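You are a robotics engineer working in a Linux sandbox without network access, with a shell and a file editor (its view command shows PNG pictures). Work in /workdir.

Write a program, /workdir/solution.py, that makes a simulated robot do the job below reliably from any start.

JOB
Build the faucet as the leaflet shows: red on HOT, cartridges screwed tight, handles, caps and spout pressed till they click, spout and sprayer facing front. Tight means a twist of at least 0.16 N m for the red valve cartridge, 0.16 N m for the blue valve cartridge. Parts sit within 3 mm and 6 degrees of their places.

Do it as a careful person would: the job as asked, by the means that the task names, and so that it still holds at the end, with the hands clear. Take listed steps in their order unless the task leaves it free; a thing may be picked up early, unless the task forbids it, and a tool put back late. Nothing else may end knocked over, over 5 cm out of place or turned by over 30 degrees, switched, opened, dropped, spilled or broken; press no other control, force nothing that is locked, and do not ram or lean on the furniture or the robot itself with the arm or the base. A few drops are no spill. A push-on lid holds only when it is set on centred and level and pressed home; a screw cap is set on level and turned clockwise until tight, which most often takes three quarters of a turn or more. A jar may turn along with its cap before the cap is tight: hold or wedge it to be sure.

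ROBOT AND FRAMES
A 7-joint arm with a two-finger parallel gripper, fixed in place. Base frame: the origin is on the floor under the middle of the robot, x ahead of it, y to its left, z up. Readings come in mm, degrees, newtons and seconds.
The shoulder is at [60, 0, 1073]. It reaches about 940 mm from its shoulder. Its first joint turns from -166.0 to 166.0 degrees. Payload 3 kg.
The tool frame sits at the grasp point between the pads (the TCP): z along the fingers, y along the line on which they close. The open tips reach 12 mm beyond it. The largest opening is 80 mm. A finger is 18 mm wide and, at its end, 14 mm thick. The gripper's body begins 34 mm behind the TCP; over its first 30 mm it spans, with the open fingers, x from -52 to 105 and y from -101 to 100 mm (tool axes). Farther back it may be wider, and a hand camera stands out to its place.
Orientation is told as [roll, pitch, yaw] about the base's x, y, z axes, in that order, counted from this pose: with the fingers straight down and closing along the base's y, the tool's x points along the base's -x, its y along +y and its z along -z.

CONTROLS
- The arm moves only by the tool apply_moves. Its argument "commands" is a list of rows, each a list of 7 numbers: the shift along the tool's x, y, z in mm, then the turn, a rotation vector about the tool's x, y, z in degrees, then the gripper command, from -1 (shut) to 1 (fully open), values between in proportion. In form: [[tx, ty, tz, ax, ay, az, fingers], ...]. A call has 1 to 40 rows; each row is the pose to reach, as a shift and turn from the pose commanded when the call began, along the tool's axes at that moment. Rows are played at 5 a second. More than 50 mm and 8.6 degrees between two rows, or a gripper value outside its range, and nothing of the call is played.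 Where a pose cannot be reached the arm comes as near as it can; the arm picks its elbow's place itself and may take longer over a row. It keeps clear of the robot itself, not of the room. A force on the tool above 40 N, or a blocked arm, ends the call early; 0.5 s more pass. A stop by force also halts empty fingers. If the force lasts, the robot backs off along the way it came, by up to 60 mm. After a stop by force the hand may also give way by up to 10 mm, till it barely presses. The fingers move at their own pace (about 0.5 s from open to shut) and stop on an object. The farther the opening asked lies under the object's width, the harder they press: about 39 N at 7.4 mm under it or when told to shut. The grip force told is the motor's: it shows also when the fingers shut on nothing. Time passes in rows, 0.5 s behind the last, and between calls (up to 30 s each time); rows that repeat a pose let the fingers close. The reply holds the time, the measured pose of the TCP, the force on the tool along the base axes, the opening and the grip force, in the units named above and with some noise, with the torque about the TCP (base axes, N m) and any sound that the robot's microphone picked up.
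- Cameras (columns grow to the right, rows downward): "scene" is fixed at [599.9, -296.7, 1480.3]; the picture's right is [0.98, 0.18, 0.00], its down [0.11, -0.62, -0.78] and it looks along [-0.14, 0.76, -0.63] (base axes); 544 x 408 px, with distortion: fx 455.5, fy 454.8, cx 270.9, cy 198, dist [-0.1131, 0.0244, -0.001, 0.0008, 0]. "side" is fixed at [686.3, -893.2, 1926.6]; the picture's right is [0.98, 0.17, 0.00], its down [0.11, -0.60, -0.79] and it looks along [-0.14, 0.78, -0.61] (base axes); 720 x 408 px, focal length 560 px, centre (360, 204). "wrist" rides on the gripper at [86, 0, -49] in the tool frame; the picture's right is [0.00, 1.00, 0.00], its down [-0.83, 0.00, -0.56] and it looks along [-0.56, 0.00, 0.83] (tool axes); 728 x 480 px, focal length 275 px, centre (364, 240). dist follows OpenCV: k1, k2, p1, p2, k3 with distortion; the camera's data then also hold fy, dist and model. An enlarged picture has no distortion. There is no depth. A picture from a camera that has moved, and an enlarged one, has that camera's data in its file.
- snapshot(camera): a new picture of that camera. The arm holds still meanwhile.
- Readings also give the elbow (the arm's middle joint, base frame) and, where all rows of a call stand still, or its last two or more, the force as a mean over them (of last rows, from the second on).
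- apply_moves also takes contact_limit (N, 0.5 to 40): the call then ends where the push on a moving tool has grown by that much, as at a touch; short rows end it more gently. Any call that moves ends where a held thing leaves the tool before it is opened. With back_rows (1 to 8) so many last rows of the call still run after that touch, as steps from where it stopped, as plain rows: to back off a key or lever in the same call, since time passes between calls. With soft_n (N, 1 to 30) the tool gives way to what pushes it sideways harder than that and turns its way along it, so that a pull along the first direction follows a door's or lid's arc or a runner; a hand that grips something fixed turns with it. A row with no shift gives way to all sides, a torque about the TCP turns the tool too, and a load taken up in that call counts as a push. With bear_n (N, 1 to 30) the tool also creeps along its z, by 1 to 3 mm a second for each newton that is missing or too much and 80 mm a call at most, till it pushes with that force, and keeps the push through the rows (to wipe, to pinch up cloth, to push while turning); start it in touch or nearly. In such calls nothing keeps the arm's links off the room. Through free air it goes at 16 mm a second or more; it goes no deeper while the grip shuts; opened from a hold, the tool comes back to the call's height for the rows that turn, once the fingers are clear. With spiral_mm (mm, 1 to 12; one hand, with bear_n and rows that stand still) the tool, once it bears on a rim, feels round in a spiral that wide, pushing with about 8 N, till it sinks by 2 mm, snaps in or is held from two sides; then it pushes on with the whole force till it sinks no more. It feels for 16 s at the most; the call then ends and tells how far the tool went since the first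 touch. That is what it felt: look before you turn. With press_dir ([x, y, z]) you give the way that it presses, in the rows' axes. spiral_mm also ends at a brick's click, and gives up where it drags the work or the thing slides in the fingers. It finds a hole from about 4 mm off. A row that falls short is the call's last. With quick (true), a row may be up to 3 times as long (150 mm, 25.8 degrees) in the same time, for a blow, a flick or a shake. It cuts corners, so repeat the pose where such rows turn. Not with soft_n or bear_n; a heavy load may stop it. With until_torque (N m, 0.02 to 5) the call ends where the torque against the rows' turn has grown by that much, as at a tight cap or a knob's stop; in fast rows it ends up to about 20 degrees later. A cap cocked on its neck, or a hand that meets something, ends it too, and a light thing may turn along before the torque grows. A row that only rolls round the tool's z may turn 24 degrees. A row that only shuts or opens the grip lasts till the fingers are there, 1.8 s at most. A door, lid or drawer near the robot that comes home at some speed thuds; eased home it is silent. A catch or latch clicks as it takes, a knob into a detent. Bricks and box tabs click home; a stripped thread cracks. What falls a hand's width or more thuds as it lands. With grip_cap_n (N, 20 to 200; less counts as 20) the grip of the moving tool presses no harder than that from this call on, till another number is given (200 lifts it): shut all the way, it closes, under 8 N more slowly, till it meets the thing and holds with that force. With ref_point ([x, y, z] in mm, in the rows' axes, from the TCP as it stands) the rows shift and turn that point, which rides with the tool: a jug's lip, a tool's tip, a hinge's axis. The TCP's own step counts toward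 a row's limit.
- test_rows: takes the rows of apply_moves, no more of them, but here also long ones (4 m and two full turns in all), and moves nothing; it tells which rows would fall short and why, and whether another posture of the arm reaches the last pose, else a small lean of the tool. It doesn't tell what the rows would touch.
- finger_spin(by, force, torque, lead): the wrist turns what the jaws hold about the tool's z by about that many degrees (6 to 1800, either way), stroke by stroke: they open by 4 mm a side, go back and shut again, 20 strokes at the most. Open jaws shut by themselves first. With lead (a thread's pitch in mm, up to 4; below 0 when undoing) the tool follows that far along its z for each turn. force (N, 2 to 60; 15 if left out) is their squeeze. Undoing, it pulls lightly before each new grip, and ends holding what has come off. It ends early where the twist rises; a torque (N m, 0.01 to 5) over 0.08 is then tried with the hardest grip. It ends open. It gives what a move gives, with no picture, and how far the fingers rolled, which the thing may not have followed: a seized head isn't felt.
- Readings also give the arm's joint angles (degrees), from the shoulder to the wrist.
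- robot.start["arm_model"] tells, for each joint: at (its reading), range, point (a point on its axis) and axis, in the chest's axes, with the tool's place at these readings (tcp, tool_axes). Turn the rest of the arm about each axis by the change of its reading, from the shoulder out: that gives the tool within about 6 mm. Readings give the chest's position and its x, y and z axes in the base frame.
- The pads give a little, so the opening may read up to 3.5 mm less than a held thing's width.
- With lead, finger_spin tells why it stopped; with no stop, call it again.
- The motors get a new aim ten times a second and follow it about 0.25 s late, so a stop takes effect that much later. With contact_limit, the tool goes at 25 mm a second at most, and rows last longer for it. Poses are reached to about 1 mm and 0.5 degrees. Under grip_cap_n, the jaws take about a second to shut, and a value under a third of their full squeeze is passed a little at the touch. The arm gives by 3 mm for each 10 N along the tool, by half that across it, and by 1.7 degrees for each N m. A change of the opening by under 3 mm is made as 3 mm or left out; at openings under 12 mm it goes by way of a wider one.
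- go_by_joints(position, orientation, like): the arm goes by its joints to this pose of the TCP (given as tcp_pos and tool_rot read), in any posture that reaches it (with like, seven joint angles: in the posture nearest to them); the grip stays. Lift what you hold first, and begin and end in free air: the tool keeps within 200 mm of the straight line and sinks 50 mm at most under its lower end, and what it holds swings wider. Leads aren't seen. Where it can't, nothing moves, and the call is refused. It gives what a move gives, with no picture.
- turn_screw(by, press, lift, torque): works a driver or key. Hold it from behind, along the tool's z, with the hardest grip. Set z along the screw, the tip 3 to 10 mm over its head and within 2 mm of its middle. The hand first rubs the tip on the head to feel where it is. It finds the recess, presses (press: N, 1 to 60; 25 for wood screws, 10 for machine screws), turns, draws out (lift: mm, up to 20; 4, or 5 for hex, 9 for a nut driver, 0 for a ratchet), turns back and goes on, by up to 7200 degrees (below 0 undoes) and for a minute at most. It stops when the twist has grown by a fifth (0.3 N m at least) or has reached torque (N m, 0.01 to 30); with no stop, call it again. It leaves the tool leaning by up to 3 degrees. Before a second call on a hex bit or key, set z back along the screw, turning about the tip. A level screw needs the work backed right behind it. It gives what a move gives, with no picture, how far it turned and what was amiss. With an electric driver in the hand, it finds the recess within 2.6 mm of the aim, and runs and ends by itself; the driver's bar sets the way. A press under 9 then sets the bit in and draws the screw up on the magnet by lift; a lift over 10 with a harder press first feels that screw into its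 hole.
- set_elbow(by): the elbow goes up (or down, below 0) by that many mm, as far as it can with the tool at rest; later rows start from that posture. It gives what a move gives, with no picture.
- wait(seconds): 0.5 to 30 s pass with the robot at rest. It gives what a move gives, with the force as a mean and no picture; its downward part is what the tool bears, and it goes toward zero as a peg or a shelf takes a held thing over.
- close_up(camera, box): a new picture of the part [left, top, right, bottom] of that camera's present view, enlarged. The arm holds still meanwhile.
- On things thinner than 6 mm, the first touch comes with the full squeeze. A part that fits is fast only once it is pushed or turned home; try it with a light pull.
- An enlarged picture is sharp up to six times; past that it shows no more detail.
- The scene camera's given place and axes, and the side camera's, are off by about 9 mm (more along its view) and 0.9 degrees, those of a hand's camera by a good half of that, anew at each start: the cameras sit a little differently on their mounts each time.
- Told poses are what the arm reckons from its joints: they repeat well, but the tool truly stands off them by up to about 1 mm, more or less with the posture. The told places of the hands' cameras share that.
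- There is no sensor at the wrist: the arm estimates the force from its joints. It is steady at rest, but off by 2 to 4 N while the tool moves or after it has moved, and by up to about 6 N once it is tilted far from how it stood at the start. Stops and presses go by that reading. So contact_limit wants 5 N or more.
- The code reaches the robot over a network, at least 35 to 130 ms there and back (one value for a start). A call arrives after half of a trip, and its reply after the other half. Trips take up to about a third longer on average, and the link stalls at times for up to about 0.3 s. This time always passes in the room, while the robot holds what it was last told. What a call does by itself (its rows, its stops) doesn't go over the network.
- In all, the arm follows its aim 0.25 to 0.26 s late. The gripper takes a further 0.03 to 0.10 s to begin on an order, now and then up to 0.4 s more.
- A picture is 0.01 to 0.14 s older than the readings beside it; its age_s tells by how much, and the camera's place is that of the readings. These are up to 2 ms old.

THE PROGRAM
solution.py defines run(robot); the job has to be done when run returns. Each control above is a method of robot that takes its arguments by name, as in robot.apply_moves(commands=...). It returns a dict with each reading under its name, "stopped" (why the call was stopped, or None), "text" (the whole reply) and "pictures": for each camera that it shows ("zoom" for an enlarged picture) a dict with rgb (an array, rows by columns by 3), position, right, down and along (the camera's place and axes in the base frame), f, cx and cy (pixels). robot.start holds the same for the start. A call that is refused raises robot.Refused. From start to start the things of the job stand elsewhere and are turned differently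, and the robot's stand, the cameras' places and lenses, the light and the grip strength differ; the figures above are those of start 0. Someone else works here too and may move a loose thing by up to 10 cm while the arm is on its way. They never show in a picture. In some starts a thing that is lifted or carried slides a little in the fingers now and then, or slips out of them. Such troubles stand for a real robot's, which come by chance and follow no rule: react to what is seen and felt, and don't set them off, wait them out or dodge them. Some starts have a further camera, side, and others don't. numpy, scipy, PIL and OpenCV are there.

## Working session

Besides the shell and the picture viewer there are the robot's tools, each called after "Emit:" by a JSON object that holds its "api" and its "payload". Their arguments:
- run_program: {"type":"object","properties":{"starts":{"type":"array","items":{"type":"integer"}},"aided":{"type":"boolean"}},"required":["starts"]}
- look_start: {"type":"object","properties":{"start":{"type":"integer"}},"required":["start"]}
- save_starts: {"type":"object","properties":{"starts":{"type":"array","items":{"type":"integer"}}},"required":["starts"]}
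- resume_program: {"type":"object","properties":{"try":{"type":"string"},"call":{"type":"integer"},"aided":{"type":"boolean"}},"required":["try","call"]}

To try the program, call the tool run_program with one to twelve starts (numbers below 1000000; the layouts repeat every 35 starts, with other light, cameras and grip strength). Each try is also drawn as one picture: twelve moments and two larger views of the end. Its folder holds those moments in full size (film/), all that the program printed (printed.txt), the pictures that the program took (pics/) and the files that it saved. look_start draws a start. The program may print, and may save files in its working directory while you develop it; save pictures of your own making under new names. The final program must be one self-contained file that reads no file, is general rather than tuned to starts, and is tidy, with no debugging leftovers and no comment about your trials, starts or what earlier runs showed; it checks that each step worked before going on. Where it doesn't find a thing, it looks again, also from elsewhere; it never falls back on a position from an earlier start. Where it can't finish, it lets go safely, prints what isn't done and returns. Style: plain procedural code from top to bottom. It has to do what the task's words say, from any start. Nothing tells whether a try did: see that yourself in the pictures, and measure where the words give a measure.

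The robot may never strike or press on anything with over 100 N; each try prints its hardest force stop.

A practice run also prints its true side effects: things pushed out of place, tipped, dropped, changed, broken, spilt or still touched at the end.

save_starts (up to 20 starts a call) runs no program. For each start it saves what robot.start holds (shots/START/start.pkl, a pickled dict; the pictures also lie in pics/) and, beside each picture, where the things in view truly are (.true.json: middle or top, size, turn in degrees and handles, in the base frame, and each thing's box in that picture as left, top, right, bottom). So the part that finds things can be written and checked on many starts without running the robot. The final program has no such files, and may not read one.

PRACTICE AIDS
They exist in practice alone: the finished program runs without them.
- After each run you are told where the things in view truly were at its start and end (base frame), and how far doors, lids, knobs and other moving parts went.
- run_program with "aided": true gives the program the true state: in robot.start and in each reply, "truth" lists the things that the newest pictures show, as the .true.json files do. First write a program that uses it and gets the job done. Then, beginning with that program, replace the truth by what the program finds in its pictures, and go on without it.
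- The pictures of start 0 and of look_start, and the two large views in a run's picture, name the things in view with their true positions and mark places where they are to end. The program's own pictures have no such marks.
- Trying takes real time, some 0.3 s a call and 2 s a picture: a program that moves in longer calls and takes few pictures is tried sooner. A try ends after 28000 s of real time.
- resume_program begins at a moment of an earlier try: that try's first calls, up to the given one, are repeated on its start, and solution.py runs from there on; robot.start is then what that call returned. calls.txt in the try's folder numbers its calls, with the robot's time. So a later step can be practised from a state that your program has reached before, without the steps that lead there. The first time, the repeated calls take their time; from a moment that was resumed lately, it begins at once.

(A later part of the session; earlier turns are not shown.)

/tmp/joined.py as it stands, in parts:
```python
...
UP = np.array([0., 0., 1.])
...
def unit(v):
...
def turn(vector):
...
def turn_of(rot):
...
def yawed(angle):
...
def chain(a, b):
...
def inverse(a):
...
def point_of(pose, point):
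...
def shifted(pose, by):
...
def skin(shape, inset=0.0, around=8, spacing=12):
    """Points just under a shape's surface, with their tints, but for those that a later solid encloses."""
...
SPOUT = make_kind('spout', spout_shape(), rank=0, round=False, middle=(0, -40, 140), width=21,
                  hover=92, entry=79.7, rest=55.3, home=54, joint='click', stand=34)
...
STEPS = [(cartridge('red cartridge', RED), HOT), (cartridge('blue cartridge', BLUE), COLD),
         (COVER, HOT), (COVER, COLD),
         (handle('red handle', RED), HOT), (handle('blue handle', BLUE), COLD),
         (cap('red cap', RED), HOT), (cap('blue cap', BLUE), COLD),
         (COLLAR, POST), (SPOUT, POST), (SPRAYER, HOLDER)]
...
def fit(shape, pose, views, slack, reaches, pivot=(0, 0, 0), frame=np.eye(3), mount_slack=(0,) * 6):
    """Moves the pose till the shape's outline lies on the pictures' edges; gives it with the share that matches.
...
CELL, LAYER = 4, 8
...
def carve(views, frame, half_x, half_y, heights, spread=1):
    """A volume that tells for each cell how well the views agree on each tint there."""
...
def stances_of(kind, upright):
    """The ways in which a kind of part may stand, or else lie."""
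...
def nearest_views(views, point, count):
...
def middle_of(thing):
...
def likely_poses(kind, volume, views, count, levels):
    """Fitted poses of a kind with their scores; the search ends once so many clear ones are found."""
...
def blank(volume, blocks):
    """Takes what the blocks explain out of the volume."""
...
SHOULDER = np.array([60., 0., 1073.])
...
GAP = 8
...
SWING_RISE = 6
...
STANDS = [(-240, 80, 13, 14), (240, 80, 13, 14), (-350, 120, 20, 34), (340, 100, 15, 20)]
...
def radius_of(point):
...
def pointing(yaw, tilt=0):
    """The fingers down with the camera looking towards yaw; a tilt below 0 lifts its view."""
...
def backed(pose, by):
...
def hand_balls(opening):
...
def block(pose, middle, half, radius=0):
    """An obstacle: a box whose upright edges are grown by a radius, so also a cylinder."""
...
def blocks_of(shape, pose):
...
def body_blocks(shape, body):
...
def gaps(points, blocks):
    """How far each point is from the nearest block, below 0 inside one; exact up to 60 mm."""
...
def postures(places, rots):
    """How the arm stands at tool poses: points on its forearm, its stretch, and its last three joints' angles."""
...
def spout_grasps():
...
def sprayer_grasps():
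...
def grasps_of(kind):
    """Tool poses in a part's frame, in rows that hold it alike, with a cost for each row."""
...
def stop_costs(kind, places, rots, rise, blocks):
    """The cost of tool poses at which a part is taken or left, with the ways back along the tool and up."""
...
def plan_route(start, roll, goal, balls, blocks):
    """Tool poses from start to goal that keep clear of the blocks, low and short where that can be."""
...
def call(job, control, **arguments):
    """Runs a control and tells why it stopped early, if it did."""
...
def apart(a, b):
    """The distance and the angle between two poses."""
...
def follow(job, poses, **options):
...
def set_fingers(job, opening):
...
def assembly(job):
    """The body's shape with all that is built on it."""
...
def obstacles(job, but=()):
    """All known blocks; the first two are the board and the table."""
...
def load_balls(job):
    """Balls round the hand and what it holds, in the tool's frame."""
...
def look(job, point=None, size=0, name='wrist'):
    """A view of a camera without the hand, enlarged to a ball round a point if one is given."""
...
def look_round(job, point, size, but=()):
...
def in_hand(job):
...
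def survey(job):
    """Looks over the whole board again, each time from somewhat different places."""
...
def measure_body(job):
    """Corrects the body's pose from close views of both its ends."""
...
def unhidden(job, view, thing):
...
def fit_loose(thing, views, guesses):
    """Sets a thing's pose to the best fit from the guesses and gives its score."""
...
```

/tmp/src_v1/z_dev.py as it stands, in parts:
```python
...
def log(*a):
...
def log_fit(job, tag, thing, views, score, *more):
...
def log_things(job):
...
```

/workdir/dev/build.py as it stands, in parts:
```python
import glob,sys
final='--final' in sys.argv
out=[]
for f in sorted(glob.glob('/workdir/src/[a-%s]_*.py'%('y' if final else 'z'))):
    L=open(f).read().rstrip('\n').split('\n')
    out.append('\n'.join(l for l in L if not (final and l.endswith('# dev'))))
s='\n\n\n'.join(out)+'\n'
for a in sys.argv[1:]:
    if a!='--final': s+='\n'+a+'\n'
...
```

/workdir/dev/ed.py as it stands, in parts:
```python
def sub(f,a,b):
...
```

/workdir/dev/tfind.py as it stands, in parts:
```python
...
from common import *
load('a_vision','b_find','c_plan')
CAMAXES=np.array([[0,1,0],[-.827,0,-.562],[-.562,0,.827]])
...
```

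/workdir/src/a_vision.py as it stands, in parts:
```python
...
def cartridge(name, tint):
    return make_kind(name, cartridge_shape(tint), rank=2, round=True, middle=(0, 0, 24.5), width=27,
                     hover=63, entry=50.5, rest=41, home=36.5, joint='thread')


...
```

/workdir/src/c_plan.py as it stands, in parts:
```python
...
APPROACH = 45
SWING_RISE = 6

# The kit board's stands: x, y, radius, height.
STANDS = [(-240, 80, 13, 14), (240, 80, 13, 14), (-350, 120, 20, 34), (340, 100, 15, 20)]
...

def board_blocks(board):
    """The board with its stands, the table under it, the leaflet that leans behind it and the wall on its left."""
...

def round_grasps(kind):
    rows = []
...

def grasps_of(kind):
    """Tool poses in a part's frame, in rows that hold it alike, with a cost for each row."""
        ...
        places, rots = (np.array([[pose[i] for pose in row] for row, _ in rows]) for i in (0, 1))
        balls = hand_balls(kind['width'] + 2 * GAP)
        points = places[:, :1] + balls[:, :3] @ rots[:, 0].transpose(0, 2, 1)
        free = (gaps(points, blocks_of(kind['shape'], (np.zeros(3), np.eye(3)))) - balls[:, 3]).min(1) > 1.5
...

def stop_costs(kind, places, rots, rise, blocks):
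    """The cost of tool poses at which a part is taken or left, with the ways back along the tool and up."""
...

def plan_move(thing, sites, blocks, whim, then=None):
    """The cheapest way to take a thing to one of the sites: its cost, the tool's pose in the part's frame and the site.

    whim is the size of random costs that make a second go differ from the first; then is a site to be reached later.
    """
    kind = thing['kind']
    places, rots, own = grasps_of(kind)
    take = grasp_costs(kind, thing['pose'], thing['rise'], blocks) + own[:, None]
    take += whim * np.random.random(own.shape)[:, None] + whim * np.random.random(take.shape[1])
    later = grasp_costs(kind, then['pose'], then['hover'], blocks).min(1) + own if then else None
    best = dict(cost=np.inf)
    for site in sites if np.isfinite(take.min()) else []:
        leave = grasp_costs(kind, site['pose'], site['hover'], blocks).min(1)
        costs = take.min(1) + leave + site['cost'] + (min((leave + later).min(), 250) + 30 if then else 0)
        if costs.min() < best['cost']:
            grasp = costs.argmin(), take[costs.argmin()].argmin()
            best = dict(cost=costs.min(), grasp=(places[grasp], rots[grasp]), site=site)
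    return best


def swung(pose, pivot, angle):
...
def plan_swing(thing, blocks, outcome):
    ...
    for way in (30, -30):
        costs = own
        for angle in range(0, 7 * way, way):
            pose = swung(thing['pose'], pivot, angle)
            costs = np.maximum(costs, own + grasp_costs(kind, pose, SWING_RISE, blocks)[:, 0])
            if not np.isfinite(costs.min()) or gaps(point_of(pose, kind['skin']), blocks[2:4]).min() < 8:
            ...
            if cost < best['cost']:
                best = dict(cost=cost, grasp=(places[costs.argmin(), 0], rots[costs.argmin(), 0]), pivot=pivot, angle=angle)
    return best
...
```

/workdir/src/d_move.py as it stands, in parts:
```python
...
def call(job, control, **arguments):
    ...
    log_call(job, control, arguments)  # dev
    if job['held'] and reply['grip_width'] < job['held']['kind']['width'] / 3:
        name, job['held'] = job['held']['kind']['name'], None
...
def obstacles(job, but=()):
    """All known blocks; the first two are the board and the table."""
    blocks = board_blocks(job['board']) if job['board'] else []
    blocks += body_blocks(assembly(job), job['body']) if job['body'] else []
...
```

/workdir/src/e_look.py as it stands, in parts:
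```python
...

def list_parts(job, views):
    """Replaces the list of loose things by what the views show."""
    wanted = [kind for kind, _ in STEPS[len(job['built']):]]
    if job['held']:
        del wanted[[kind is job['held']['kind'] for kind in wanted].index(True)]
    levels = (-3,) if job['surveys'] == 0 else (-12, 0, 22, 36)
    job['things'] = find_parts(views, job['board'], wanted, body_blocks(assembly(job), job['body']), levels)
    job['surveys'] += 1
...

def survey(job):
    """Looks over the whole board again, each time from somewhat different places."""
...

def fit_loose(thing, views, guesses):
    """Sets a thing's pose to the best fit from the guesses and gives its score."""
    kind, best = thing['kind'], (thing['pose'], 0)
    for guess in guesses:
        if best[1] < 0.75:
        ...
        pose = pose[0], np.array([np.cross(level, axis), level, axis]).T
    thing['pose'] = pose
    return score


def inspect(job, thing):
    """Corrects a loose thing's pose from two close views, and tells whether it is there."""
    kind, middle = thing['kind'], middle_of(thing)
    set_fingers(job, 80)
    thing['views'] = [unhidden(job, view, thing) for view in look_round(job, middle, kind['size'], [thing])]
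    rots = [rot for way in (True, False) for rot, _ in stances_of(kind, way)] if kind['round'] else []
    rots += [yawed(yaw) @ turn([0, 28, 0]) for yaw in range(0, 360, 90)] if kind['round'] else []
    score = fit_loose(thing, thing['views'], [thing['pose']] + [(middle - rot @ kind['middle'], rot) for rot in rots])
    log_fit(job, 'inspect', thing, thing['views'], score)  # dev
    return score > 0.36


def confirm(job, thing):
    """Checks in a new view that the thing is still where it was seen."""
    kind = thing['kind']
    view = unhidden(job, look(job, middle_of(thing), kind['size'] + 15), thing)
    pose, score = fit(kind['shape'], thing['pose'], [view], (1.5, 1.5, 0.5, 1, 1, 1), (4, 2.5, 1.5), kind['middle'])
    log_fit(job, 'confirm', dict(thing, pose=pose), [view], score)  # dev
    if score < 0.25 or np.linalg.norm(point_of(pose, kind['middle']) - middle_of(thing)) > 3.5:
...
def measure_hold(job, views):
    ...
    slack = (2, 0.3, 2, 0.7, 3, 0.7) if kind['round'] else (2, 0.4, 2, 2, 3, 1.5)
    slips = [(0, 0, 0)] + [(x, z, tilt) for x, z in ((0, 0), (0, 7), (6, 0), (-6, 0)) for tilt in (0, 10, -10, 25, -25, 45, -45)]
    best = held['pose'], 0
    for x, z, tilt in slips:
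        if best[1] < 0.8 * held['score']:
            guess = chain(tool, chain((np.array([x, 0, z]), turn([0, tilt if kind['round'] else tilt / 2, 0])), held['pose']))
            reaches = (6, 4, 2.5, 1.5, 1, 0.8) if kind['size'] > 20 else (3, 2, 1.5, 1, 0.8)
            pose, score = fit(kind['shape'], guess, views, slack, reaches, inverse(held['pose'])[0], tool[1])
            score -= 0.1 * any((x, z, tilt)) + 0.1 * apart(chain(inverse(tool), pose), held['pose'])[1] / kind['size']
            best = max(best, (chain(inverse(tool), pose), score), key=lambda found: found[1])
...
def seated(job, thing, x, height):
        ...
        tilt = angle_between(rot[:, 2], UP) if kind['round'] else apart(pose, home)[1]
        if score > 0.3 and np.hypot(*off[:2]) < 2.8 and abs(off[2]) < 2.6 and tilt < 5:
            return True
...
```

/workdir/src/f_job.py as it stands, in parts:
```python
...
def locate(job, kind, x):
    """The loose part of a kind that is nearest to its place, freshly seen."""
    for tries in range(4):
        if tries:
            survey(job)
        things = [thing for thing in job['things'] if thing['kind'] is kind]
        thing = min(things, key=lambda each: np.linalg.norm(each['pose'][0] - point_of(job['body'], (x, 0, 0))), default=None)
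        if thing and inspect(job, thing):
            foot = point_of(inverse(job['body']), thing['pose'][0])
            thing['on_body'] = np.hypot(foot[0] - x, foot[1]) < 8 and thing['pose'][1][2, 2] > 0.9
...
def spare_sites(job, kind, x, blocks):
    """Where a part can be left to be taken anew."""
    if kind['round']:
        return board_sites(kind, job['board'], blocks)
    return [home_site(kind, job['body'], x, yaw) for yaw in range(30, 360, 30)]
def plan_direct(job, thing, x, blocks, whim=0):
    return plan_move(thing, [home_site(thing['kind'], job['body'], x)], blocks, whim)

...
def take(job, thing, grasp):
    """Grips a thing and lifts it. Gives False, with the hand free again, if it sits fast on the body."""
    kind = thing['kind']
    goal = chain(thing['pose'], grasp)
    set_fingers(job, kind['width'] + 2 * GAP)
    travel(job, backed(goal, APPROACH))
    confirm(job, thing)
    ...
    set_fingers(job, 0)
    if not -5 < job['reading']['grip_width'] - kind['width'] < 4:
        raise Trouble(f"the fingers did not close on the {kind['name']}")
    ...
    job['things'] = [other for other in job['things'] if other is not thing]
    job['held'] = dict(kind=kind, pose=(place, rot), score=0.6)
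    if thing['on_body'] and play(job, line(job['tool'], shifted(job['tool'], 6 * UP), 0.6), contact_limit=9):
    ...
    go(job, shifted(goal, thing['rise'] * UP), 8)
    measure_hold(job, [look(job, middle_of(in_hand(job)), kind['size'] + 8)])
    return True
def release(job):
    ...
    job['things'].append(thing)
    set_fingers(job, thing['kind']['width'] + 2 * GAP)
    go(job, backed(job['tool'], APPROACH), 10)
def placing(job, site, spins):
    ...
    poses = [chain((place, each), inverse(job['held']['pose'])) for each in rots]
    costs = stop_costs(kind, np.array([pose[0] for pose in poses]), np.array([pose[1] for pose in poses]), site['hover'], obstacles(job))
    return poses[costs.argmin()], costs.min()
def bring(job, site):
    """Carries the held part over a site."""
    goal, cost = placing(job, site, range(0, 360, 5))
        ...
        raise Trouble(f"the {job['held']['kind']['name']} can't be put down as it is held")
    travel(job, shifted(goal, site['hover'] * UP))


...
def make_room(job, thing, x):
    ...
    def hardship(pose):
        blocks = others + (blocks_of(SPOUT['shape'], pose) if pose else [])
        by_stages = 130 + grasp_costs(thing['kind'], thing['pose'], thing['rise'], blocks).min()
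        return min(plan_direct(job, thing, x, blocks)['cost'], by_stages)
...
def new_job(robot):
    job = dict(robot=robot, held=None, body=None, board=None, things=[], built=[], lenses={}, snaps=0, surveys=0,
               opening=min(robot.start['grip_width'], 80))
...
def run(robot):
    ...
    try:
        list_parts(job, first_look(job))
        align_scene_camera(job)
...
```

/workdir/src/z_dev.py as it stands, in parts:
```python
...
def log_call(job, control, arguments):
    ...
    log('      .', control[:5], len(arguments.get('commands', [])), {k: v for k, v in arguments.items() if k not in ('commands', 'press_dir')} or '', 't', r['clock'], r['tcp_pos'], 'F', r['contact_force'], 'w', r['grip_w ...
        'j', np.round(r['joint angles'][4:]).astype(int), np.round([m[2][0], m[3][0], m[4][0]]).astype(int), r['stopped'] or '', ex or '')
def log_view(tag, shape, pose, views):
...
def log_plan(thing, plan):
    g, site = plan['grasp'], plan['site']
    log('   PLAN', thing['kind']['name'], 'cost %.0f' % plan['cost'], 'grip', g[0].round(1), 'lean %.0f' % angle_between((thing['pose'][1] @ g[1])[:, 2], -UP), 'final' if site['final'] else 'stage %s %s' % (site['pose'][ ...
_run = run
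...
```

View /tmp/m.png

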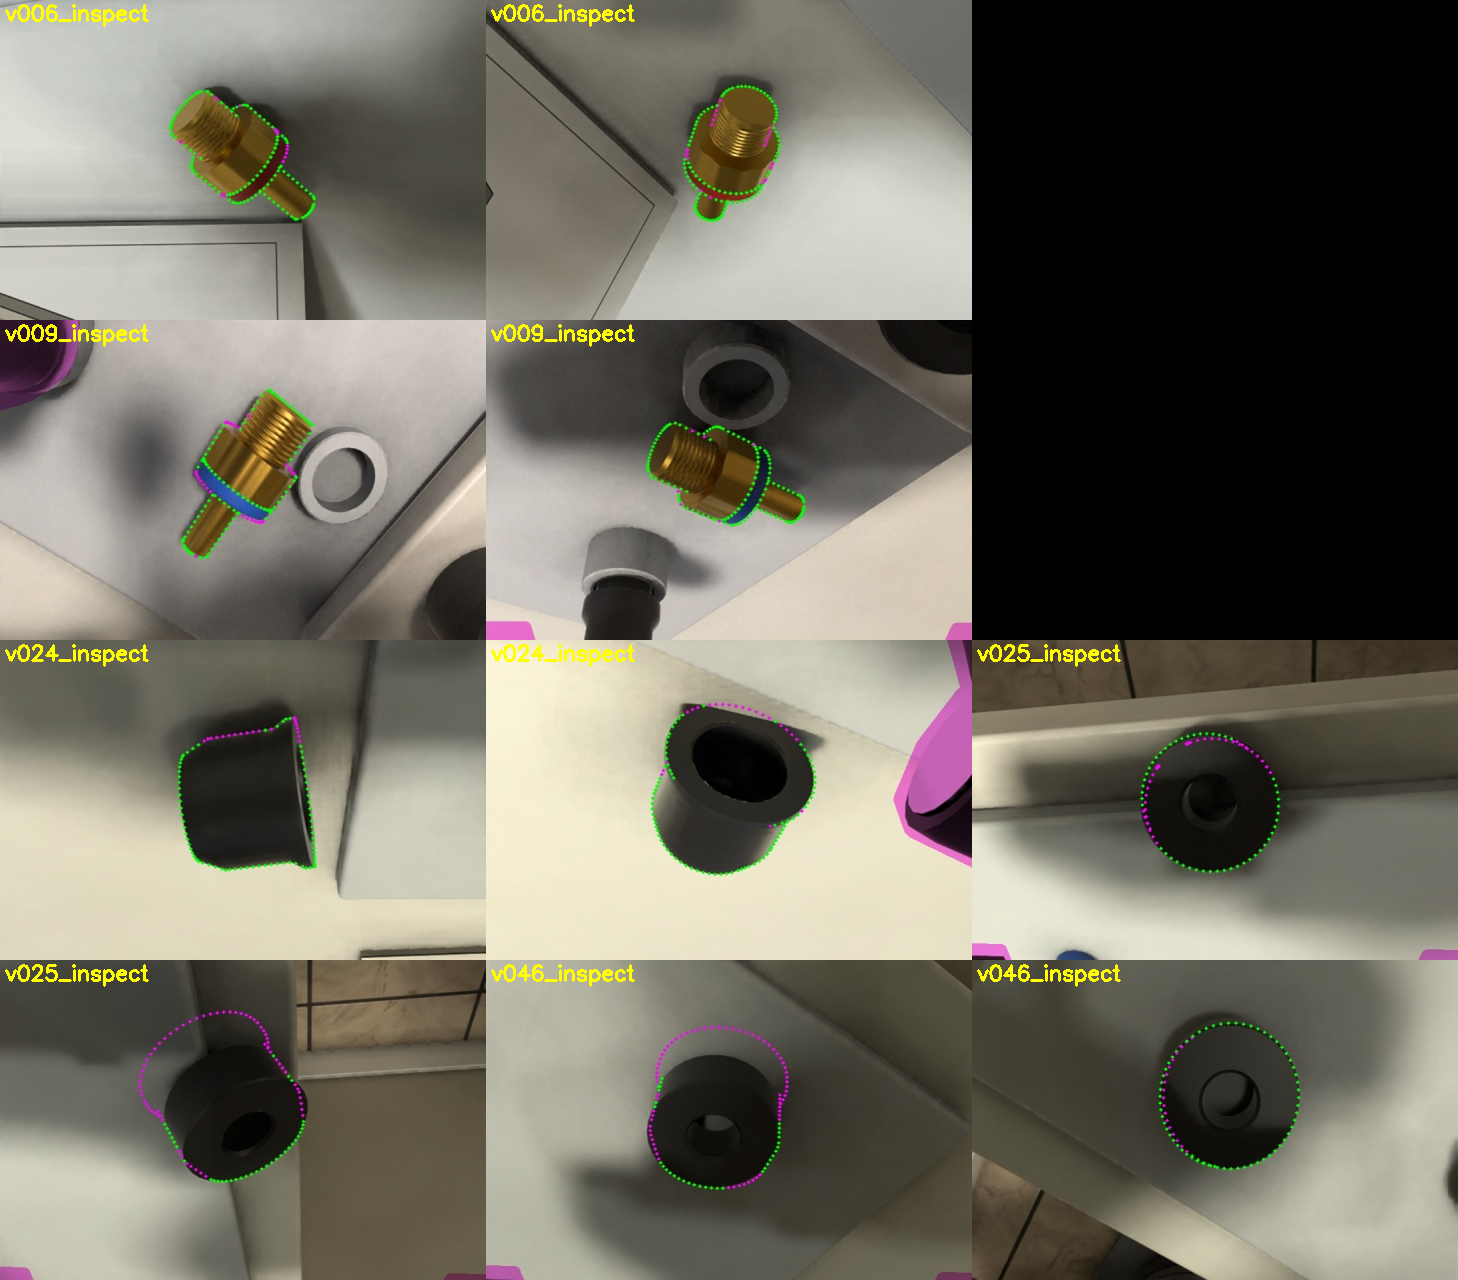

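```bash
cd /workdir && grep -h "slipped" -B3 runs/020_start{1,7}/log.txt | grep -v "^TROUBLE\|^--\|hold moved" | cut -c1-150; grep -A3 -B6 "hold moved \[19" runs/020_start7/log.txt | cut -c1-140; python3 - <<'E'
import sys; sys.path.insert(0,'/workdir/dev')
from tplan import *
for s in range(35):
    body,board,things=world(s)
    L=[t for t in LAY[s] if 'leaflet' in t['name']]
    if L: t=L[0]; print(s,point_of(inverse(board),t['centre']).round(),'yaw',round((t['yaw']-turn_of(board[1])[2]+180)%360-180),t['size'],t['tilt'],end=' ; ')
E
rm -f /tmp/m.png; python3 dev/v.py 020_start7 28-35
```

```text
   v073_confirm.jpg spout score 0.90 foot [ 764.  -176.2  752.4] tilt 2.6
      . apply 2  t 727.9 [733.3, -142.6, 956.0] F [0.1, -0.3, 0.4] w 20.7 j [-1 54 37] [ 2 54 37]  
      . apply 7  t 729.8 [733.9, -143.6, 1005.0] F [-0.5, -1.2, -0.6] w 0.0 j [-1 59 36] [ 2 59 37] stopped in row 7: the held thing left the tool; th
   v012_confirm.jpg blue cartridge score 0.83 foot [648.7 494.8 766.4] tilt 90.5
      . apply 2  t 273.1 [667.6, 477.3, 771.7] F [-0.3, -0.2, -0.2] w 26.6 j [-11  56 -97] [   0   56 -101]  
      . apply 7  t 274.9 [668.1, 478.4, 820.0] F [0.2, 1.0, -0.4] w 0.0 j [-11  59 -97] [   0   58 -102] stopped in row 7: the held thing left the too
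   v016_hold.jpg blue cartridge score 0.73 foot [637.6 467.6 814.5] tilt 84.4
   placing cost 18 lean 9
      . apply 14  t 345.8 [586.9, 234.0, 855.2] F [-0.2, 0.2, -0.2] w 0.0 j [13 36 72] [-16  36  70] stopped in row 13: the held thing left the tool; 
   v019_confirm.jpg blue cartridge score 0.97 foot [548.  250.3 766.2] tilt 90.1
      . apply 2  t 396.2 [561.9, 227.5, 769.3] F [1.4, -0.1, 1.0] w 26.2 j [  14   36 -120] [ -44   45 -139]  
      . apply 7  t 397.9 [561.5, 227.8, 814.3] F [-0.5, -0.8, -1.1] w 0.0 j [  15   40 -119] [ -41   48 -135] stopped in row 7: the held thing left th
   v054_confirm.jpg blue handle score 0.80 foot [599.1 265.6 752.6] tilt 0.3
      . apply 2  t 808.3 [599.6, 265.2, 776.5] F [0.8, -0.7, -0.3] w 43.3 j [-35  47   8] [  3  41 -12]  
      . apply 7  t 809.8 [598.6, 265.9, 813.3] F [1.1, -0.6, -2.2] w 0.0 j [-33  49   6] [  2  43 -13] stopped in row 6: the held thing left the tool;
   v029_confirm.jpg valve cover score 0.43 foot [348.1 381.4 748.1] tilt 22.3
      . apply 2  t 621.3 [345.4, 379.4, 798.2] F [0.4, -0.4, -0.3] w 58.9 j [-9 30 13] [-2 30  6]  
      . apply 8 {'contact_limit': 9} t 623.5 [342.7, 377.1, 768.3] F [-0.1, -0.5, -0.2] w 58.9 j [-11  27  15] [-2 27  6]  
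   v030_confirm.jpg valve cover score 0.71 foot [348.4 381.5 748.3] tilt 22.0
      . apply 2  t 624.7 [342.8, 377.0, 768.2] F [-0.2, -0.4, 0.1] w 42.9 j [-11  27  15] [-2 27  6]  
      . apply 7  t 626.7 [343.2, 376.6, 819.1] F [0.3, -0.9, -2.3] w 41.0 j [-8 33 12] [-2 33  6]  
   hold moved [19.5  1.6]
   v031_hold.jpg valve cover score 0.46 foot [346.6 380.1 779.6] tilt 23.8
   placing cost 16 lean 32
      . apply 26  t 633.6 [618.1, 511.4, 888.8] F [1.3, -0.3, -1.1] w 41.0 j [27 66 73] [-34  68  69]  
1 [ 96. 337. 121.] yaw 7 [420.0, 193.0, 265.0] 0 ; 19 [ 17. 306. 121.] yaw -1 [420.0, 193.0, 265.0] 0 ; 
```

View /tmp/m.png

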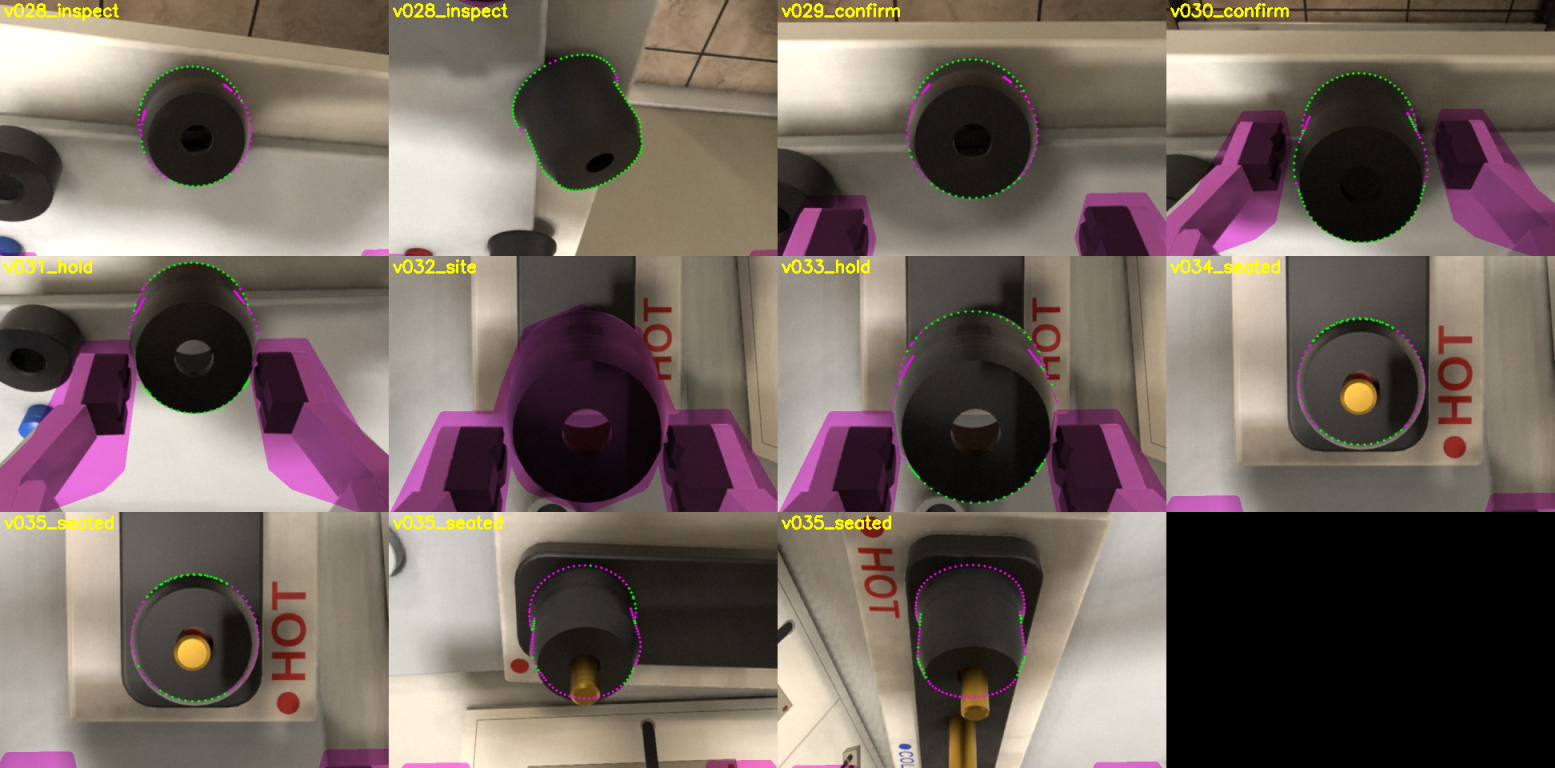

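```bash
cd /workdir && grep -h "seated.*cover" runs/0{17,20}_*/log.txt | awk '{print $5}' | sort | tr '\n' ' '; python3 - <<'E'
import sys; sys.path.insert(0,'dev')
from ed import *
# ---- kinds
sub('a_vision',"middle=(0, 0, 24.5), width=27,\n","middle=(0, 0, 24.5), width=27, stem=(43, 10),\n")
# ---- planning
sub('c_plan',"GAP = 8\n","GAP = 6\n")
func('c_plan','board_blocks','''
def board_blocks(board, rear):
    """The board with its stands, the table under it, the leaflet that leans behind rear and the wall on the left."""
    leaflet = chain(board, (np.array([0, rear, -12]), turn([-25, 0, 0])))
    return ([block(board, (0, 0, -6), (420, 165, 6)), block(board, (0, 150, -62), (900, 370, 50)),
             block(leaflet, (15, 20, 150), (435, 20, 150)), block(board, (-650, 0, 300), (100, 900, 600))]
            + [block(board, (x, y, height / 2), (0, 0, height / 2), radius) for x, y, radius, height in STANDS])
''')
sub('c_plan',"SWING_RISE = 6\n","SWING_RISE = 6\nREAR = 192\n")
func('c_plan','round_grasps','''
def side_grasps(height):
    rows = []
    for lean in np.arange(-180, 180, 7.5):
        across = abs(np.sin(np.radians(lean)))
        for back in (0.5, 3, 5.5, 8, 10.5):
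            if back * across < 6.5:
                rots = [pointing(spin, lean) for spin in range(0, 360, 15)]
                rows.append(([backed((height * UP, rot), back) for rot in rots], abs(back - 3) * (1.5 + 2 * across)))
    return rows


def end_grasps(length, radius):
    return [([backed((length / 2 * UP, pointing(spin, 90) @ turn([0, 0, flip])), 0.4 * radius + more)
              for spin in range(0, 360, 15)], 3 * more) for flip in (90, -90) for more in (0, 2)]
''')
func('c_plan','grasps_of','''
def make_grip(kind, width, rows, cost=0):
    """Tool poses in a part's frame that close on one width, in rows that hold it alike, with a cost for each row."""
    places, rots = (np.array([[pose[i] for pose in row] for row, _ in rows]) for i in (0, 1))
    balls = hand_balls(width + 2 * GAP)
    points = places[:, :1] + balls[:, :3] @ rots[:, 0].transpose(0, 2, 1)
    free = (gaps(points, blocks_of(kind['shape'], (np.zeros(3), np.eye(3)))) - balls[:, 3]).min(1) > 1.5
    return dict(width=width, places=places[free], rots=rots[free], own=np.array([cost + own for _, own in rows])[free])


def grips_of(kind):
    """The grip with which a kind of part is fitted, and after it those that serve only to move it."""
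    if 'grips' not in kind:
        rows = side_grasps(kind['middle'][2]) if kind['round'] else spout_grasps() if kind is SPOUT else sprayer_grasps()
        kind['grips'] = [make_grip(kind, kind['width'], rows)]
        if kind['round']:
            length = kind['skin'][:, 2].max()
            kind['grips'].append(make_grip(kind, length, end_grasps(length, kind['width'] / 2), 30))
        if 'stem' in kind:
            kind['grips'].append(make_grip(kind, kind['stem'][1], side_grasps(kind['stem'][0]), 30))
    return kind['grips']
''')
sub('c_plan',"def stop_costs(kind, places, rots, rise, blocks):","def stop_costs(width, places, rots, rise, blocks):")
sub('c_plan',"""    balls = hand_balls(kind['width'] + 2 * GAP)
    for back, up""","""    balls = hand_balls(width + 2 * GAP)
    for back, up""")
func('c_plan','grasp_costs','''
def grasp_costs(grip, pose, rise, blocks):
    places, rots = point_of(pose, grip['places']).reshape(-1, 3), (pose[1] @ grip['rots']).reshape(-1, 3, 3)
    return stop_costs(grip['width'], places, rots, rise, blocks).reshape(grip['places'].shape[:2])


def take_costs(grip, thing, blocks):
    return grasp_costs(grip, thing['pose'], thing['rise'], blocks) + grip['own'][:, None]


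def grasp_of(grip, row, column):
    return dict(width=grip['width'], pose=(grip['places'][row, column], grip['rots'][row, column]))
''')
func('c_plan','plan_move','''
def plan_move(thing, sites, blocks, whim, then=None):
    """The cheapest way to take a thing to one of the sites: its cost, the grasp and the site.

    whim is the size of random costs that make a second go differ from the first; then is a site to be reached later.
    """
    grips = grips_of(thing['kind'])
    takes = [take_costs(grip, thing, blocks) for grip in (grips if then else grips[:1])]
    takes = [take + whim * np.random.random((len(take), 1)) + whim * np.random.random(take.shape[1]) for take in takes]
    later = grasp_costs(grips[0], then['pose'], then['hover'], blocks).min(1) + grips[0]['own'] if then else None
    best = dict(cost=np.inf)
    for site in sites if any(np.isfinite(take.min()) for take in takes) else []:
        leaves = [grasp_costs(grip, site['pose'], site['hover'], blocks).min(1) for grip in grips[:len(takes)]]
        onward = min((leaves[0] + later).min(), 250) + 30 if then else 0
        for grip, take, leave in zip(grips, takes, leaves):
            costs = take.min(1) + leave + site['cost'] + onward
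            if costs.min() < best['cost']:
                best = dict(cost=costs.min(), grasp=grasp_of(grip, costs.argmin(), take[costs.argmin()].argmin()), site=site)
    return best
''')
sub('c_plan',"""    kind = thing['kind']
    places, rots, own = grasps_of(kind)
    pivot =""","""    kind = thing['kind']
    grip = grips_of(kind)[0]
    pivot =""")
sub('c_plan',"        costs = own\n","        costs = 0\n")
sub('c_plan',"own + grasp_costs(kind, pose, SWING_RISE, blocks)[:, 0])","take_costs(grip, dict(pose=pose, rise=SWING_RISE), blocks)[:, 0])")
sub('c_plan',"grasp=(places[costs.argmin(), 0], rots[costs.argmin(), 0])","grasp=grasp_of(grip, costs.argmin(), 0)")
# ---- moving
sub('d_move',"reply['grip_width'] < job['held']['kind']['width'] / 3","reply['grip_width'] < 3")
sub('d_move',"board_blocks(job['board'])","board_blocks(job['board'], job['rear'])")
func('d_move','travel','''
def raise_elbow(job):
    """Brings the elbow back over the line from the shoulder to the wrist, where the planning expects it."""
    wrist = postures(job['tool'][0][None], job['tool'][1][None])[0][0, 0]
    aside = (job['reading']['elbow'] - SHOULDER) @ unit(np.cross(UP, wrist - SHOULDER))
    log('   elbow aside', round(aside)) if abs(aside) > 60 else 0  # dev
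    if abs(aside) > 60:
        call(job, 'set_elbow', by=150)


def travel(job, goal):
    follow(job, plan_route(job['tool'], job['reading']['joint angles'][6], goal, load_balls(job), obstacles(job)))
    raise_elbow(job)
''')
# ---- job
sub('f_job',"130 + grasp_costs(thing['kind'], thing['pose'], thing['rise'], blocks).min()","130 + min(take_costs(grip, thing, blocks).min() for grip in grips_of(thing['kind']))")
sub('f_job',"""    goal = chain(thing['pose'], grasp)
    set_fingers(job, kind['width'] + 2 * GAP)
""","""    goal = chain(thing['pose'], grasp['pose'])
    set_fingers(job, grasp['width'] + 2 * GAP)
""")
sub('f_job',"job['reading']['grip_width'] - kind['width'] < 4","job['reading']['grip_width'] - grasp['width'] < 4")
sub('f_job',"""    if kind['round']:
        level = swing""","""    if kind['round'] and abs(rot[1, 2]) < 0.5:
        level = swing""")
sub('f_job',"dict(kind=kind, pose=(place, rot), score=0.6)","dict(kind=kind, pose=(place, rot), width=grasp['width'], score=0.6)")
sub('f_job',"[look(job, middle_of(in_hand(job)), kind['size'] + 8)]","[look(job, middle_of(in_hand(job)) - 8 * UP, kind['size'] + 16)]")
sub('f_job',"set_fingers(job, thing['kind']['width'] + 2 * GAP)","set_fingers(job, thing['width'] + 2 * GAP)")
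sub('f_job',"    costs = stop_costs(kind, np.array([pose[0] for pose in poses]), np.array([pose[1] for pose in poses]), site['hover'], obstacles(job))",
"    places, rots = (np.array([pose[i] for pose in poses]) for i in (0, 1))\n    costs = stop_costs(job['held']['width'], places, rots, site['hover'], obstacles(job))")
sub('f_job','    """Carries the held part over a site."""','    """Carries the held part over a site, high enough for it to have slid down in the fingers."""')
sub('f_job',"    travel(job, shifted(goal, site['hover'] * UP))\n","    travel(job, shifted(goal, (site['hover'] + (0 if site['x'] is None else 14)) * UP))\n")
sub('f_job',"""        if thing and inspect(job, thing):
""","""        if thing and not inspect(job, thing):
            job['things'] = [other for other in job['things'] if other is not thing]
            refuted.append(thing)
        elif thing:
            job['rear'] = max(REAR, point_of(chain(inverse(job['board']), thing['pose']), kind['skin'])[:, 1].max() + 8)
""")
sub('f_job',"""    for tries in range(4):
        if tries:
            survey(job)
""","""    refuted = []
    for tries in range(6):
        if tries:
            survey(job, refuted[-2:])
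""")
sub('f_job',"snaps=0, surveys=0,","snaps=0, surveys=0, rear=REAR,")
# ---- looking
func('e_look','list_parts','''
def list_parts(job, views, refuted=()):
    """Replaces the list of loose things by what the views show, but for finds that a closer look has refuted."""
    wanted = [kind for kind, _ in STEPS[len(job['built']):]]
    if job['held']:
        del wanted[[kind is job['held']['kind'] for kind in wanted].index(True)]
    levels = (-3,) if job['surveys'] == 0 else (-12, 0, 22, 36)
    kept = [thing for thing in job['things'] if still_there(thing, views)]
    volume = carve(views, shifted(job['board'], 40 * job['board'][1][:, 1]), 580, 272, np.arange(-12, 228, LAYER))
    blank(volume, body_blocks(assembly(job), job['body']))
    job['things'] = find_parts(views, volume, wanted, kept, refuted, levels)
    job['surveys'] += 1
    log_things(job)  # dev
''')
sub('e_look',"def survey(job):","def survey(job, refuted=()):")
sub('e_look',"""        list_parts(job, views)
        measure_body(job)
    else:
        list_parts(job, views)""","""        list_parts(job, views, refuted)
        measure_body(job)
    else:
        list_parts(job, views, refuted)""")
func('b_find','find_parts','''
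def still_there(thing, views):
    kind = thing['kind']
    pose, score = fit(kind['shape'], thing['pose'], nearest_views(views, middle_of(thing), 4), (2, 2, 2, 1, 1, 1), (4, 3, 2.5),
                      kind['middle'])
    return score > 0.5 and max(apart(pose, thing['pose'])) < 4


def is_near(thing, others):
    return any(np.linalg.norm(middle_of(thing) - middle_of(other)) < 17 for other in others)


def find_parts(views, volume, wanted, kept, refuted, levels):
    """Things (kind and pose) for as many of the wanted kinds as the views show, beginning with the kept ones.

    levels are the heights over the board on which the things may rest.
    """
    things, missing = [], [kind['name'] for kind in wanted]
    for rank in range(-1, 5):
        kinds = {kind['name']: kind for kind in wanted if kind['rank'] == rank and kind['name'] in missing}.values()
        found = [dict(kind=kind, pose=pose, score=score, rise=50) for kind in kinds
                 for pose, score in likely_poses(kind, volume, views, missing.count(kind['name']) + len(refuted), levels)]
        for thing in kept if rank < 0 else sorted(found, key=lambda each: -each['score']):
            barred = things + [other for other in refuted if other['kind'] is thing['kind']]
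            if thing['kind']['name'] in missing and not is_near(thing, barred):
                things.append(thing)
                missing.remove(thing['kind']['name'])
                blank(volume, blocks_of(thing['kind']['shape'], thing['pose']))
    return things
''')
func('e_look','inspect','''
def inspect(job, thing):
    """Corrects a loose thing's pose from two close views, and tells whether it is there and no other kind of part."""
    kind, middle = thing['kind'], middle_of(thing)
    set_fingers(job, 80)
    views = [unhidden(job, view, thing) for view in look_round(job, middle, kind['size'], [thing])]
    rots = [rot for way in (True, False) for rot, _ in stances_of(kind, way)] if kind['round'] else []
    rots += [yawed(yaw) @ turn([0, 28, 0]) for yaw in range(0, 360, 90)] if kind['round'] else []
    pose, score = fit_loose(kind, views, [thing['pose']] + [(middle - rot @ kind['middle'], rot) for rot in rots])
    log_fit(job, 'inspect', dict(thing, pose=pose), views, score, pose[1][:, 2].round(2))  # dev
    for rival in {each['name']: each for each, _ in STEPS if each is not kind and abs(each['width'] - kind['width']) < 2}.values():
        guesses = [(point_of(pose, kind['middle']) - rot @ rival['middle'], rot) for rot in [pose[1]] + rots[:1 if score > 0.6 else None]]
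        log('   rival', rival['name'], round(fit_loose(rival, views, guesses)[1], 2)) if kind['round'] and rival['round'] else 0  # dev
        if kind['round'] and rival['round'] and fit_loose(rival, views, guesses)[1] > score + 0.03:
            return False
    thing['pose'] = pose if score > 0.36 else thing['pose']
    return score > 0.36
''')
sub('e_look','''def fit_loose(thing, views, guesses):
    """Sets a thing's pose to the best fit from the guesses and gives its score."""
    kind, best = thing['kind'], (thing['pose'], 0)
''','''def fit_loose(kind, views, guesses):
    """The best fit of a loose part from the guesses, with its score."""
    best = guesses[0], 0
''')
sub('e_look',"""    thing['pose'] = pose
    return score


def inspect""","""    return pose, score


def inspect""")
sub('e_look',"""    slips = [(0, 0, 0)] + [(x, z, tilt) for x, z in ((0, 0), (0, 7), (6, 0), (-6, 0)) for tilt in (0, 10, -10, 25, -25, 45, -45)]
    best = held['pose'], 0
    for x, z, tilt in slips:
        if best[1] < 0.8 * held['score']:
            guess = chain(tool, chain((np.array([x, 0, z]), turn([0, tilt if kind['round'] else tilt / 2, 0])), held['pose']))
""","""    down = unit(-tool[1][2] * [1, 0, 1])
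    slides = [0 * down, 7 * down, 14 * down, 21 * down, 6 * down[::-1] * [1, 0, -1], 6 * down[::-1] * [-1, 0, 1]]
    best = held['pose'], 0
    for slide, tilt in [(slide, tilt) for tilt in (0, 10, -10, 25, -25, 45, -45) for slide in slides]:
        if best[1] < 0.8 * held['score']:
            guess = chain(tool, chain((slide, turn([0, tilt if kind['round'] else tilt / 2, 0])), held['pose']))
""")
sub('e_look',"0.1 * any((x, z, tilt))","0.1 * any((*slide, tilt))")
sub('e_look',"if score > 0.3 and np.hypot(*off[:2]) < 2.8","if score > (0.15 if wide and kind['joint'] == 'loose' else 0.3) and np.hypot(*off[:2]) < 2.8")
sub('z_dev',"np.round(r['joint angles'][4:]).astype(int)","np.round(r['joint angles']).astype(int)")
sub('z_dev',"    g, site = plan['grasp'], plan['site']\n","    g, site = plan['grasp']['pose'], plan['site']\n")
sub('z_dev',"'grip', g[0].round(1),","'grip', g[0].round(1), 'w%d' % plan['grasp']['width'],")
E
python3 dev/build.py
cat > dev/mc.py <<'E'
import sys; sys.path.insert(0,'/workdir/dev')
from tplan import *
seed=int(sys.argv[1]); rng=np.random.default_rng(seed); T=time.time(); n=bad=0
while time.time()-T<float(sys.argv[2]):
    s=int(rng.integers(35)); job=mkjob(s); job['rear']=REAR; i=int(rng.choice(eval(sys.argv[3])))
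    for th in job['things'][:i]: job['built'].append((th['kind'],th['x']))
    job['things']=job['things'][i:]; th=job['things'][0]; k=th['kind']
    st=stances_of(k,False); st=st[:12] if k['round'] and rng.random()<.85 else st[-1:] if k['round'] else st
    rot,h=st[rng.integers(len(st))]; rot=yawed(rng.uniform(0,360))@rot
    a,b=middle_of(th),point_of(job['body'],(th['x'],0,0)); p=a+(b-a)*rng.uniform(0,1.1)+rng.normal(0,55,3); l=point_of(inverse(job['board']),p)
    if l[1]<-185 or l[1]>240: continue
    B=obstacles(job,[th]); ok=False
    for lev in (-12,0,22.4,36.3):
        pose=(np.r_[(p-rot@k['middle'])[:2],752+lev+h+.3],rot)
        if gaps(point_of(pose,skin(k['shape'],0,16,4)[:,:3]),B[:2]+B[4:]).min()>0 and gaps(np.r_[p[:2],752+lev-1][None],B[:2]+B[4:])[0]<0: ok=True; break
    if not ok: continue
    th['pose']=pose; job['rear']=max(REAR, point_of(chain(inverse(job['board']), pose), k['skin'])[:, 1].max() + 8)
    B=obstacles(job,[th]); c=[take_costs(g,th,B).min() for g in grips_of(k)]; n+=1
    if not k['round']: c=[plan_step(job,th,th['x'],0)['cost']]
    if not np.isfinite(min(c)):
        B2=obstacles(job,[th]+job['things'][-2:-1]); c2=min(take_costs(g,th,B2).min() for g in grips_of(k))
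        bad+=1; print(s,k['name'],'board',l[:2].round(),'body',point_of(inverse(job['body']),p)[:2].round(),'lev',lev,'r%d'%radius_of(p),'axis',(job['body'][1].T@rot[:,2]).round(1),'room %.0f'%gaps(point_of(pose,k['skin']),B[4:]).min(),'nospout %.0f'%c2,flush=True)
print(bad,'of',n)
E
(python3 dev/mc.py 1 200 "range(9)" > /tmp/a.txt 2>&1 & python3 dev/mc.py 2 200 "[9,10]" > /tmp/b.txt 2>&1; wait); tail -40 /tmp/a.txt; tail -22 /tmp/b.txt
```

```text
0.36 0.52 0.52 0.53 0.55 0.57 0.57 0.57 0.59 0.60 0.60 0.61 0.61 0.61 0.63 0.65 0.92 1668 lines
0 red cartridge board [-111.  125.] body [-111.   84.] lev 0 r772 axis [ 0.5 -0.9  0. ] room 3 nospout inf
23 blue cap board [155.  77.] body [154.  37.] lev 22.4 r670 axis [0.1 1.  0. ] room 0 nospout inf
3 red cap board [-147.   46.] body [-127.  -80.] lev 0 r698 axis [-0.5  0.8  0. ] room 15 nospout inf
21 blue cap board [-25. -35.] body [-25. -75.] lev 0 r606 axis [-0.7 -0.8  0. ] room 10 nospout inf
15 red cap board [-145.   41.] body [-153.  -82.] lev 0 r697 axis [ 0.9 -0.5  0. ] room 16 nospout inf
32 blue cap board [15. 27.] body [ 15. -14.] lev 36.3 r663 axis [-1.  -0.1  0. ] room 0 nospout inf
10 red cap board [-65. -20.] body [101.  72.] lev 0 r692 axis [ 0.7 -0.7  0. ] room 6 nospout inf
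5 blue cap board [120. -37.] body [120. -77.] lev 0 r443 axis [-0.9  0.5  0. ] room 11 nospout inf
32 red cap board [-178.  -25.] body [-178.  -66.] lev 0 r640 axis [-0.1 -1.   0. ] room 5 nospout inf
30 valve cover board [-347.   48.] body [-347.    8.] lev 0 r737 axis [-0.9  0.4  0. ] room 28 nospout 4
23 blue cap board [21. 67.] body [20. 27.] lev 36.3 r643 axis [-0.1 -1.   0. ] room 0 nospout inf
29 blue cartridge board [225. 141.] body [-207.  -38.] lev 0 r662 axis [ 1.  -0.2  0. ] room 3 nospout inf
8 blue cartridge board [303. 155.] body [270.  67.] lev 0 r817 axis [-0.1  1.   0. ] room 25 nospout inf
8 blue cartridge board [239. 163.] body [206.  79.] lev 0 r800 axis [0.5 0.9 0. ] room 14 nospout inf
3 blue cartridge board [284. 105.] body [302. -10.] lev 0 r723 axis [-0.9  0.4  0. ] room 16 nospout inf
29 blue cap board [21. 67.] body [ 7. -1.] lev 36.3 r584 axis [-1.   0.1  0. ] room 0 nospout inf
3 blue cap board [-28.  74.] body [ -8. -49.] lev 22.4 r689 axis [-0.2  1.   0. ] room 0 nospout inf
24 blue cap board [82. 29.] body [111.  -4.] lev 22.4 r616 axis [ 1.  -0.2  0. ] room 0 nospout inf
30 red cap board [-65.  81.] body [-66.  41.] lev 22.4 r642 axis [ 0. -0. -1.] room 0 nospout inf
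18 blue cap board [ 89. -29.] body [ 88. -68.] lev 0 r592 axis [0.5 0.8 0. ] room 3 nospout inf
21 blue cap board [107.  70.] body [107.  29.] lev 22.4 r697 axis [ 0.8 -0.5  0. ] room 0 nospout inf
0 red cap board [-203.   33.] body [-203.   -7.] lev 0 r703 axis [-1.  -0.1  0. ] room 21 nospout inf
27 blue cap board [ 37. -15.] body [-35.  22.] lev 36.3 r532 axis [0.5 0.8 0. ] room 0 nospout inf
19 blue cap board [ 32. 177.] body [54. 72.] lev -12 r690 axis [0.1 1.  0. ] room 10 nospout inf
29 blue cap board [75. 50.] body [-44.  25.] lev 36.3 r562 axis [-0.7 -0.7  0. ] room 0 nospout inf
17 red cap board [-120.   -3.] body [-120.  -43.] lev 22.4 r662 axis [ 0.8 -0.6  0. ] room 0 nospout inf
21 red cartridge board [-192.   63.] body [-192.   23.] lev 0 r751 axis [-0.3 -1.   0. ] room 1 nospout inf
22 blue cap board [-71. 136.] body [ 23. -26.] lev 36.3 r796 axis [-0.8  0.6  0. ] room 0 nospout inf
18 red cap board [-191.    9.] body [-192.  -29.] lev 0 r653 axis [-0.1  1.   0. ] room 6 nospout inf
27 red cap board [-12.   1.] body [13.  6.] lev 36.3 r538 axis [-0.2  1.   0. ] room 0 nospout inf
31 red cartridge board [-117.  203.] body [-116.  165.] lev -12 r775 axis [ 0.8 -0.6  0. ] room 89 nospout inf
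21 blue cap board [60. 84.] body [60. 44.] lev 22.4 r713 axis [-0.9  0.5  0. ] room 0 nospout inf
7 spout collar board [ 51. 190.] body [-38. -75.] lev -12 r841 axis [-0.5 -0.9  0. ] room 2 nospout inf
33 valve cover board [-67. 195.] body [-90. 101.] lev -12 r846 axis [ 0.  0. -1.] room 22 nospout inf
19 blue cap board [193. 127.] body [220.  45.] lev 0 r703 axis [0.9 0.4 0. ] room 36 nospout inf
8 blue cap board [90. 30.] body [ 51. -47.] lev 22.4 r630 axis [ 0.7 -0.7  0. ] room 0 nospout inf
28 red cap board [-172.   10.] body [-172.  -30.] lev 22.4 r679 axis [ 1.  -0.3  0. ] room 0 nospout inf
33 red cap board [-55.  46.] body [-80. -48.] lev 22.4 r696 axis [0.7 0.8 0. ] room 0 nospout inf
0 red cap board [-155.   84.] body [-155.   43.] lev 22.4 r740 axis [-0.1  1.   0. ] room 0 nospout inf
97 of 522
26 spout board [-322.   99.] body [210. 236.] lev 0 r815 axis [0.5 0.9 0. ] room 5 nospout 68
7 spout board [-508.  150.] body [513.  23.] lev -12 r1000 axis [-0.9 -0.4  0. ] room 54 nospout inf
33 sprayer board [299. 149.] body [276.  49.] lev 0 r855 axis [-0.3 -0.9  0. ] room 26 nospout inf
11 sprayer board [277. 165.] body [277. 125.] lev 0 r774 axis [0.2 1.  0. ] room 7 nospout inf
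33 sprayer board [262. 159.] body [238.  60.] lev 0 r851 axis [-0.7  0.7  0. ] room 7 nospout inf
12 sprayer board [303. 101.] body [303.  62.] lev 0 r646 axis [-0.7 -0.8  0. ] room 2 nospout inf
14 sprayer board [335. 145.] body [334. 105.] lev 0 r810 axis [-0.7  0.7  0. ] room 2 nospout inf
13 sprayer board [-142.   74.] body [134. -55.] lev 22.4 r640 axis [-0.9  0.3  0. ] room 2 nospout 45
21 sprayer board [216. 121.] body [216.  80.] lev 0 r756 axis [-1.  -0.3  0. ] room 10 nospout inf
25 sprayer board [396. 110.] body [396.  70.] lev 0 r748 axis [-0.3  0.9  0. ] room 28 nospout 42
21 sprayer board [281. 105.] body [281.  64.] lev 0 r753 axis [ 0.8 -0.6  0. ] room 12 nospout inf
2 sprayer board [236.  44.] body [236.   6.] lev 0 r588 axis [-1.  -0.3  0. ] room 8 nospout inf
12 sprayer board [209. 118.] body [209.  79.] lev 0 r648 axis [1.  0.1 0. ] room 3 nospout inf
32 sprayer board [306. 148.] body [306. 108.] lev 0 r838 axis [0.3 0.9 0. ] room 19 nospout inf
4 sprayer board [316. 192.] body [315. 152.] lev -12 r803 axis [-1.  -0.3  0. ] room 67 nospout inf
32 sprayer board [270.  35.] body [270.  -6.] lev 0 r720 axis [-0.5  0.9  0. ] room 4 nospout 41
15 sprayer board [287. 118.] body [282. -23.] lev 0 r802 axis [ 1.  -0.1  0. ] room 7 nospout inf
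15 sprayer board [331. 236.] body [331.  94.] lev -12 r929 axis [1.  0.3 0. ] room 85 nospout inf
26 sprayer board [-152.  150.] body [186.  60.] lev 0 r787 axis [-0.6  0.8  0. ] room 2 nospout inf
17 spout board [-391.  118.] body [-391.   78.] lev 0 r891 axis [-0.3 -1.   0. ] room 5 nospout inf
12 sprayer board [311.  59.] body [311.  20.] lev 0 r607 axis [ 0.5 -0.9  0. ] room 18 nospout inf
73 of 159
```

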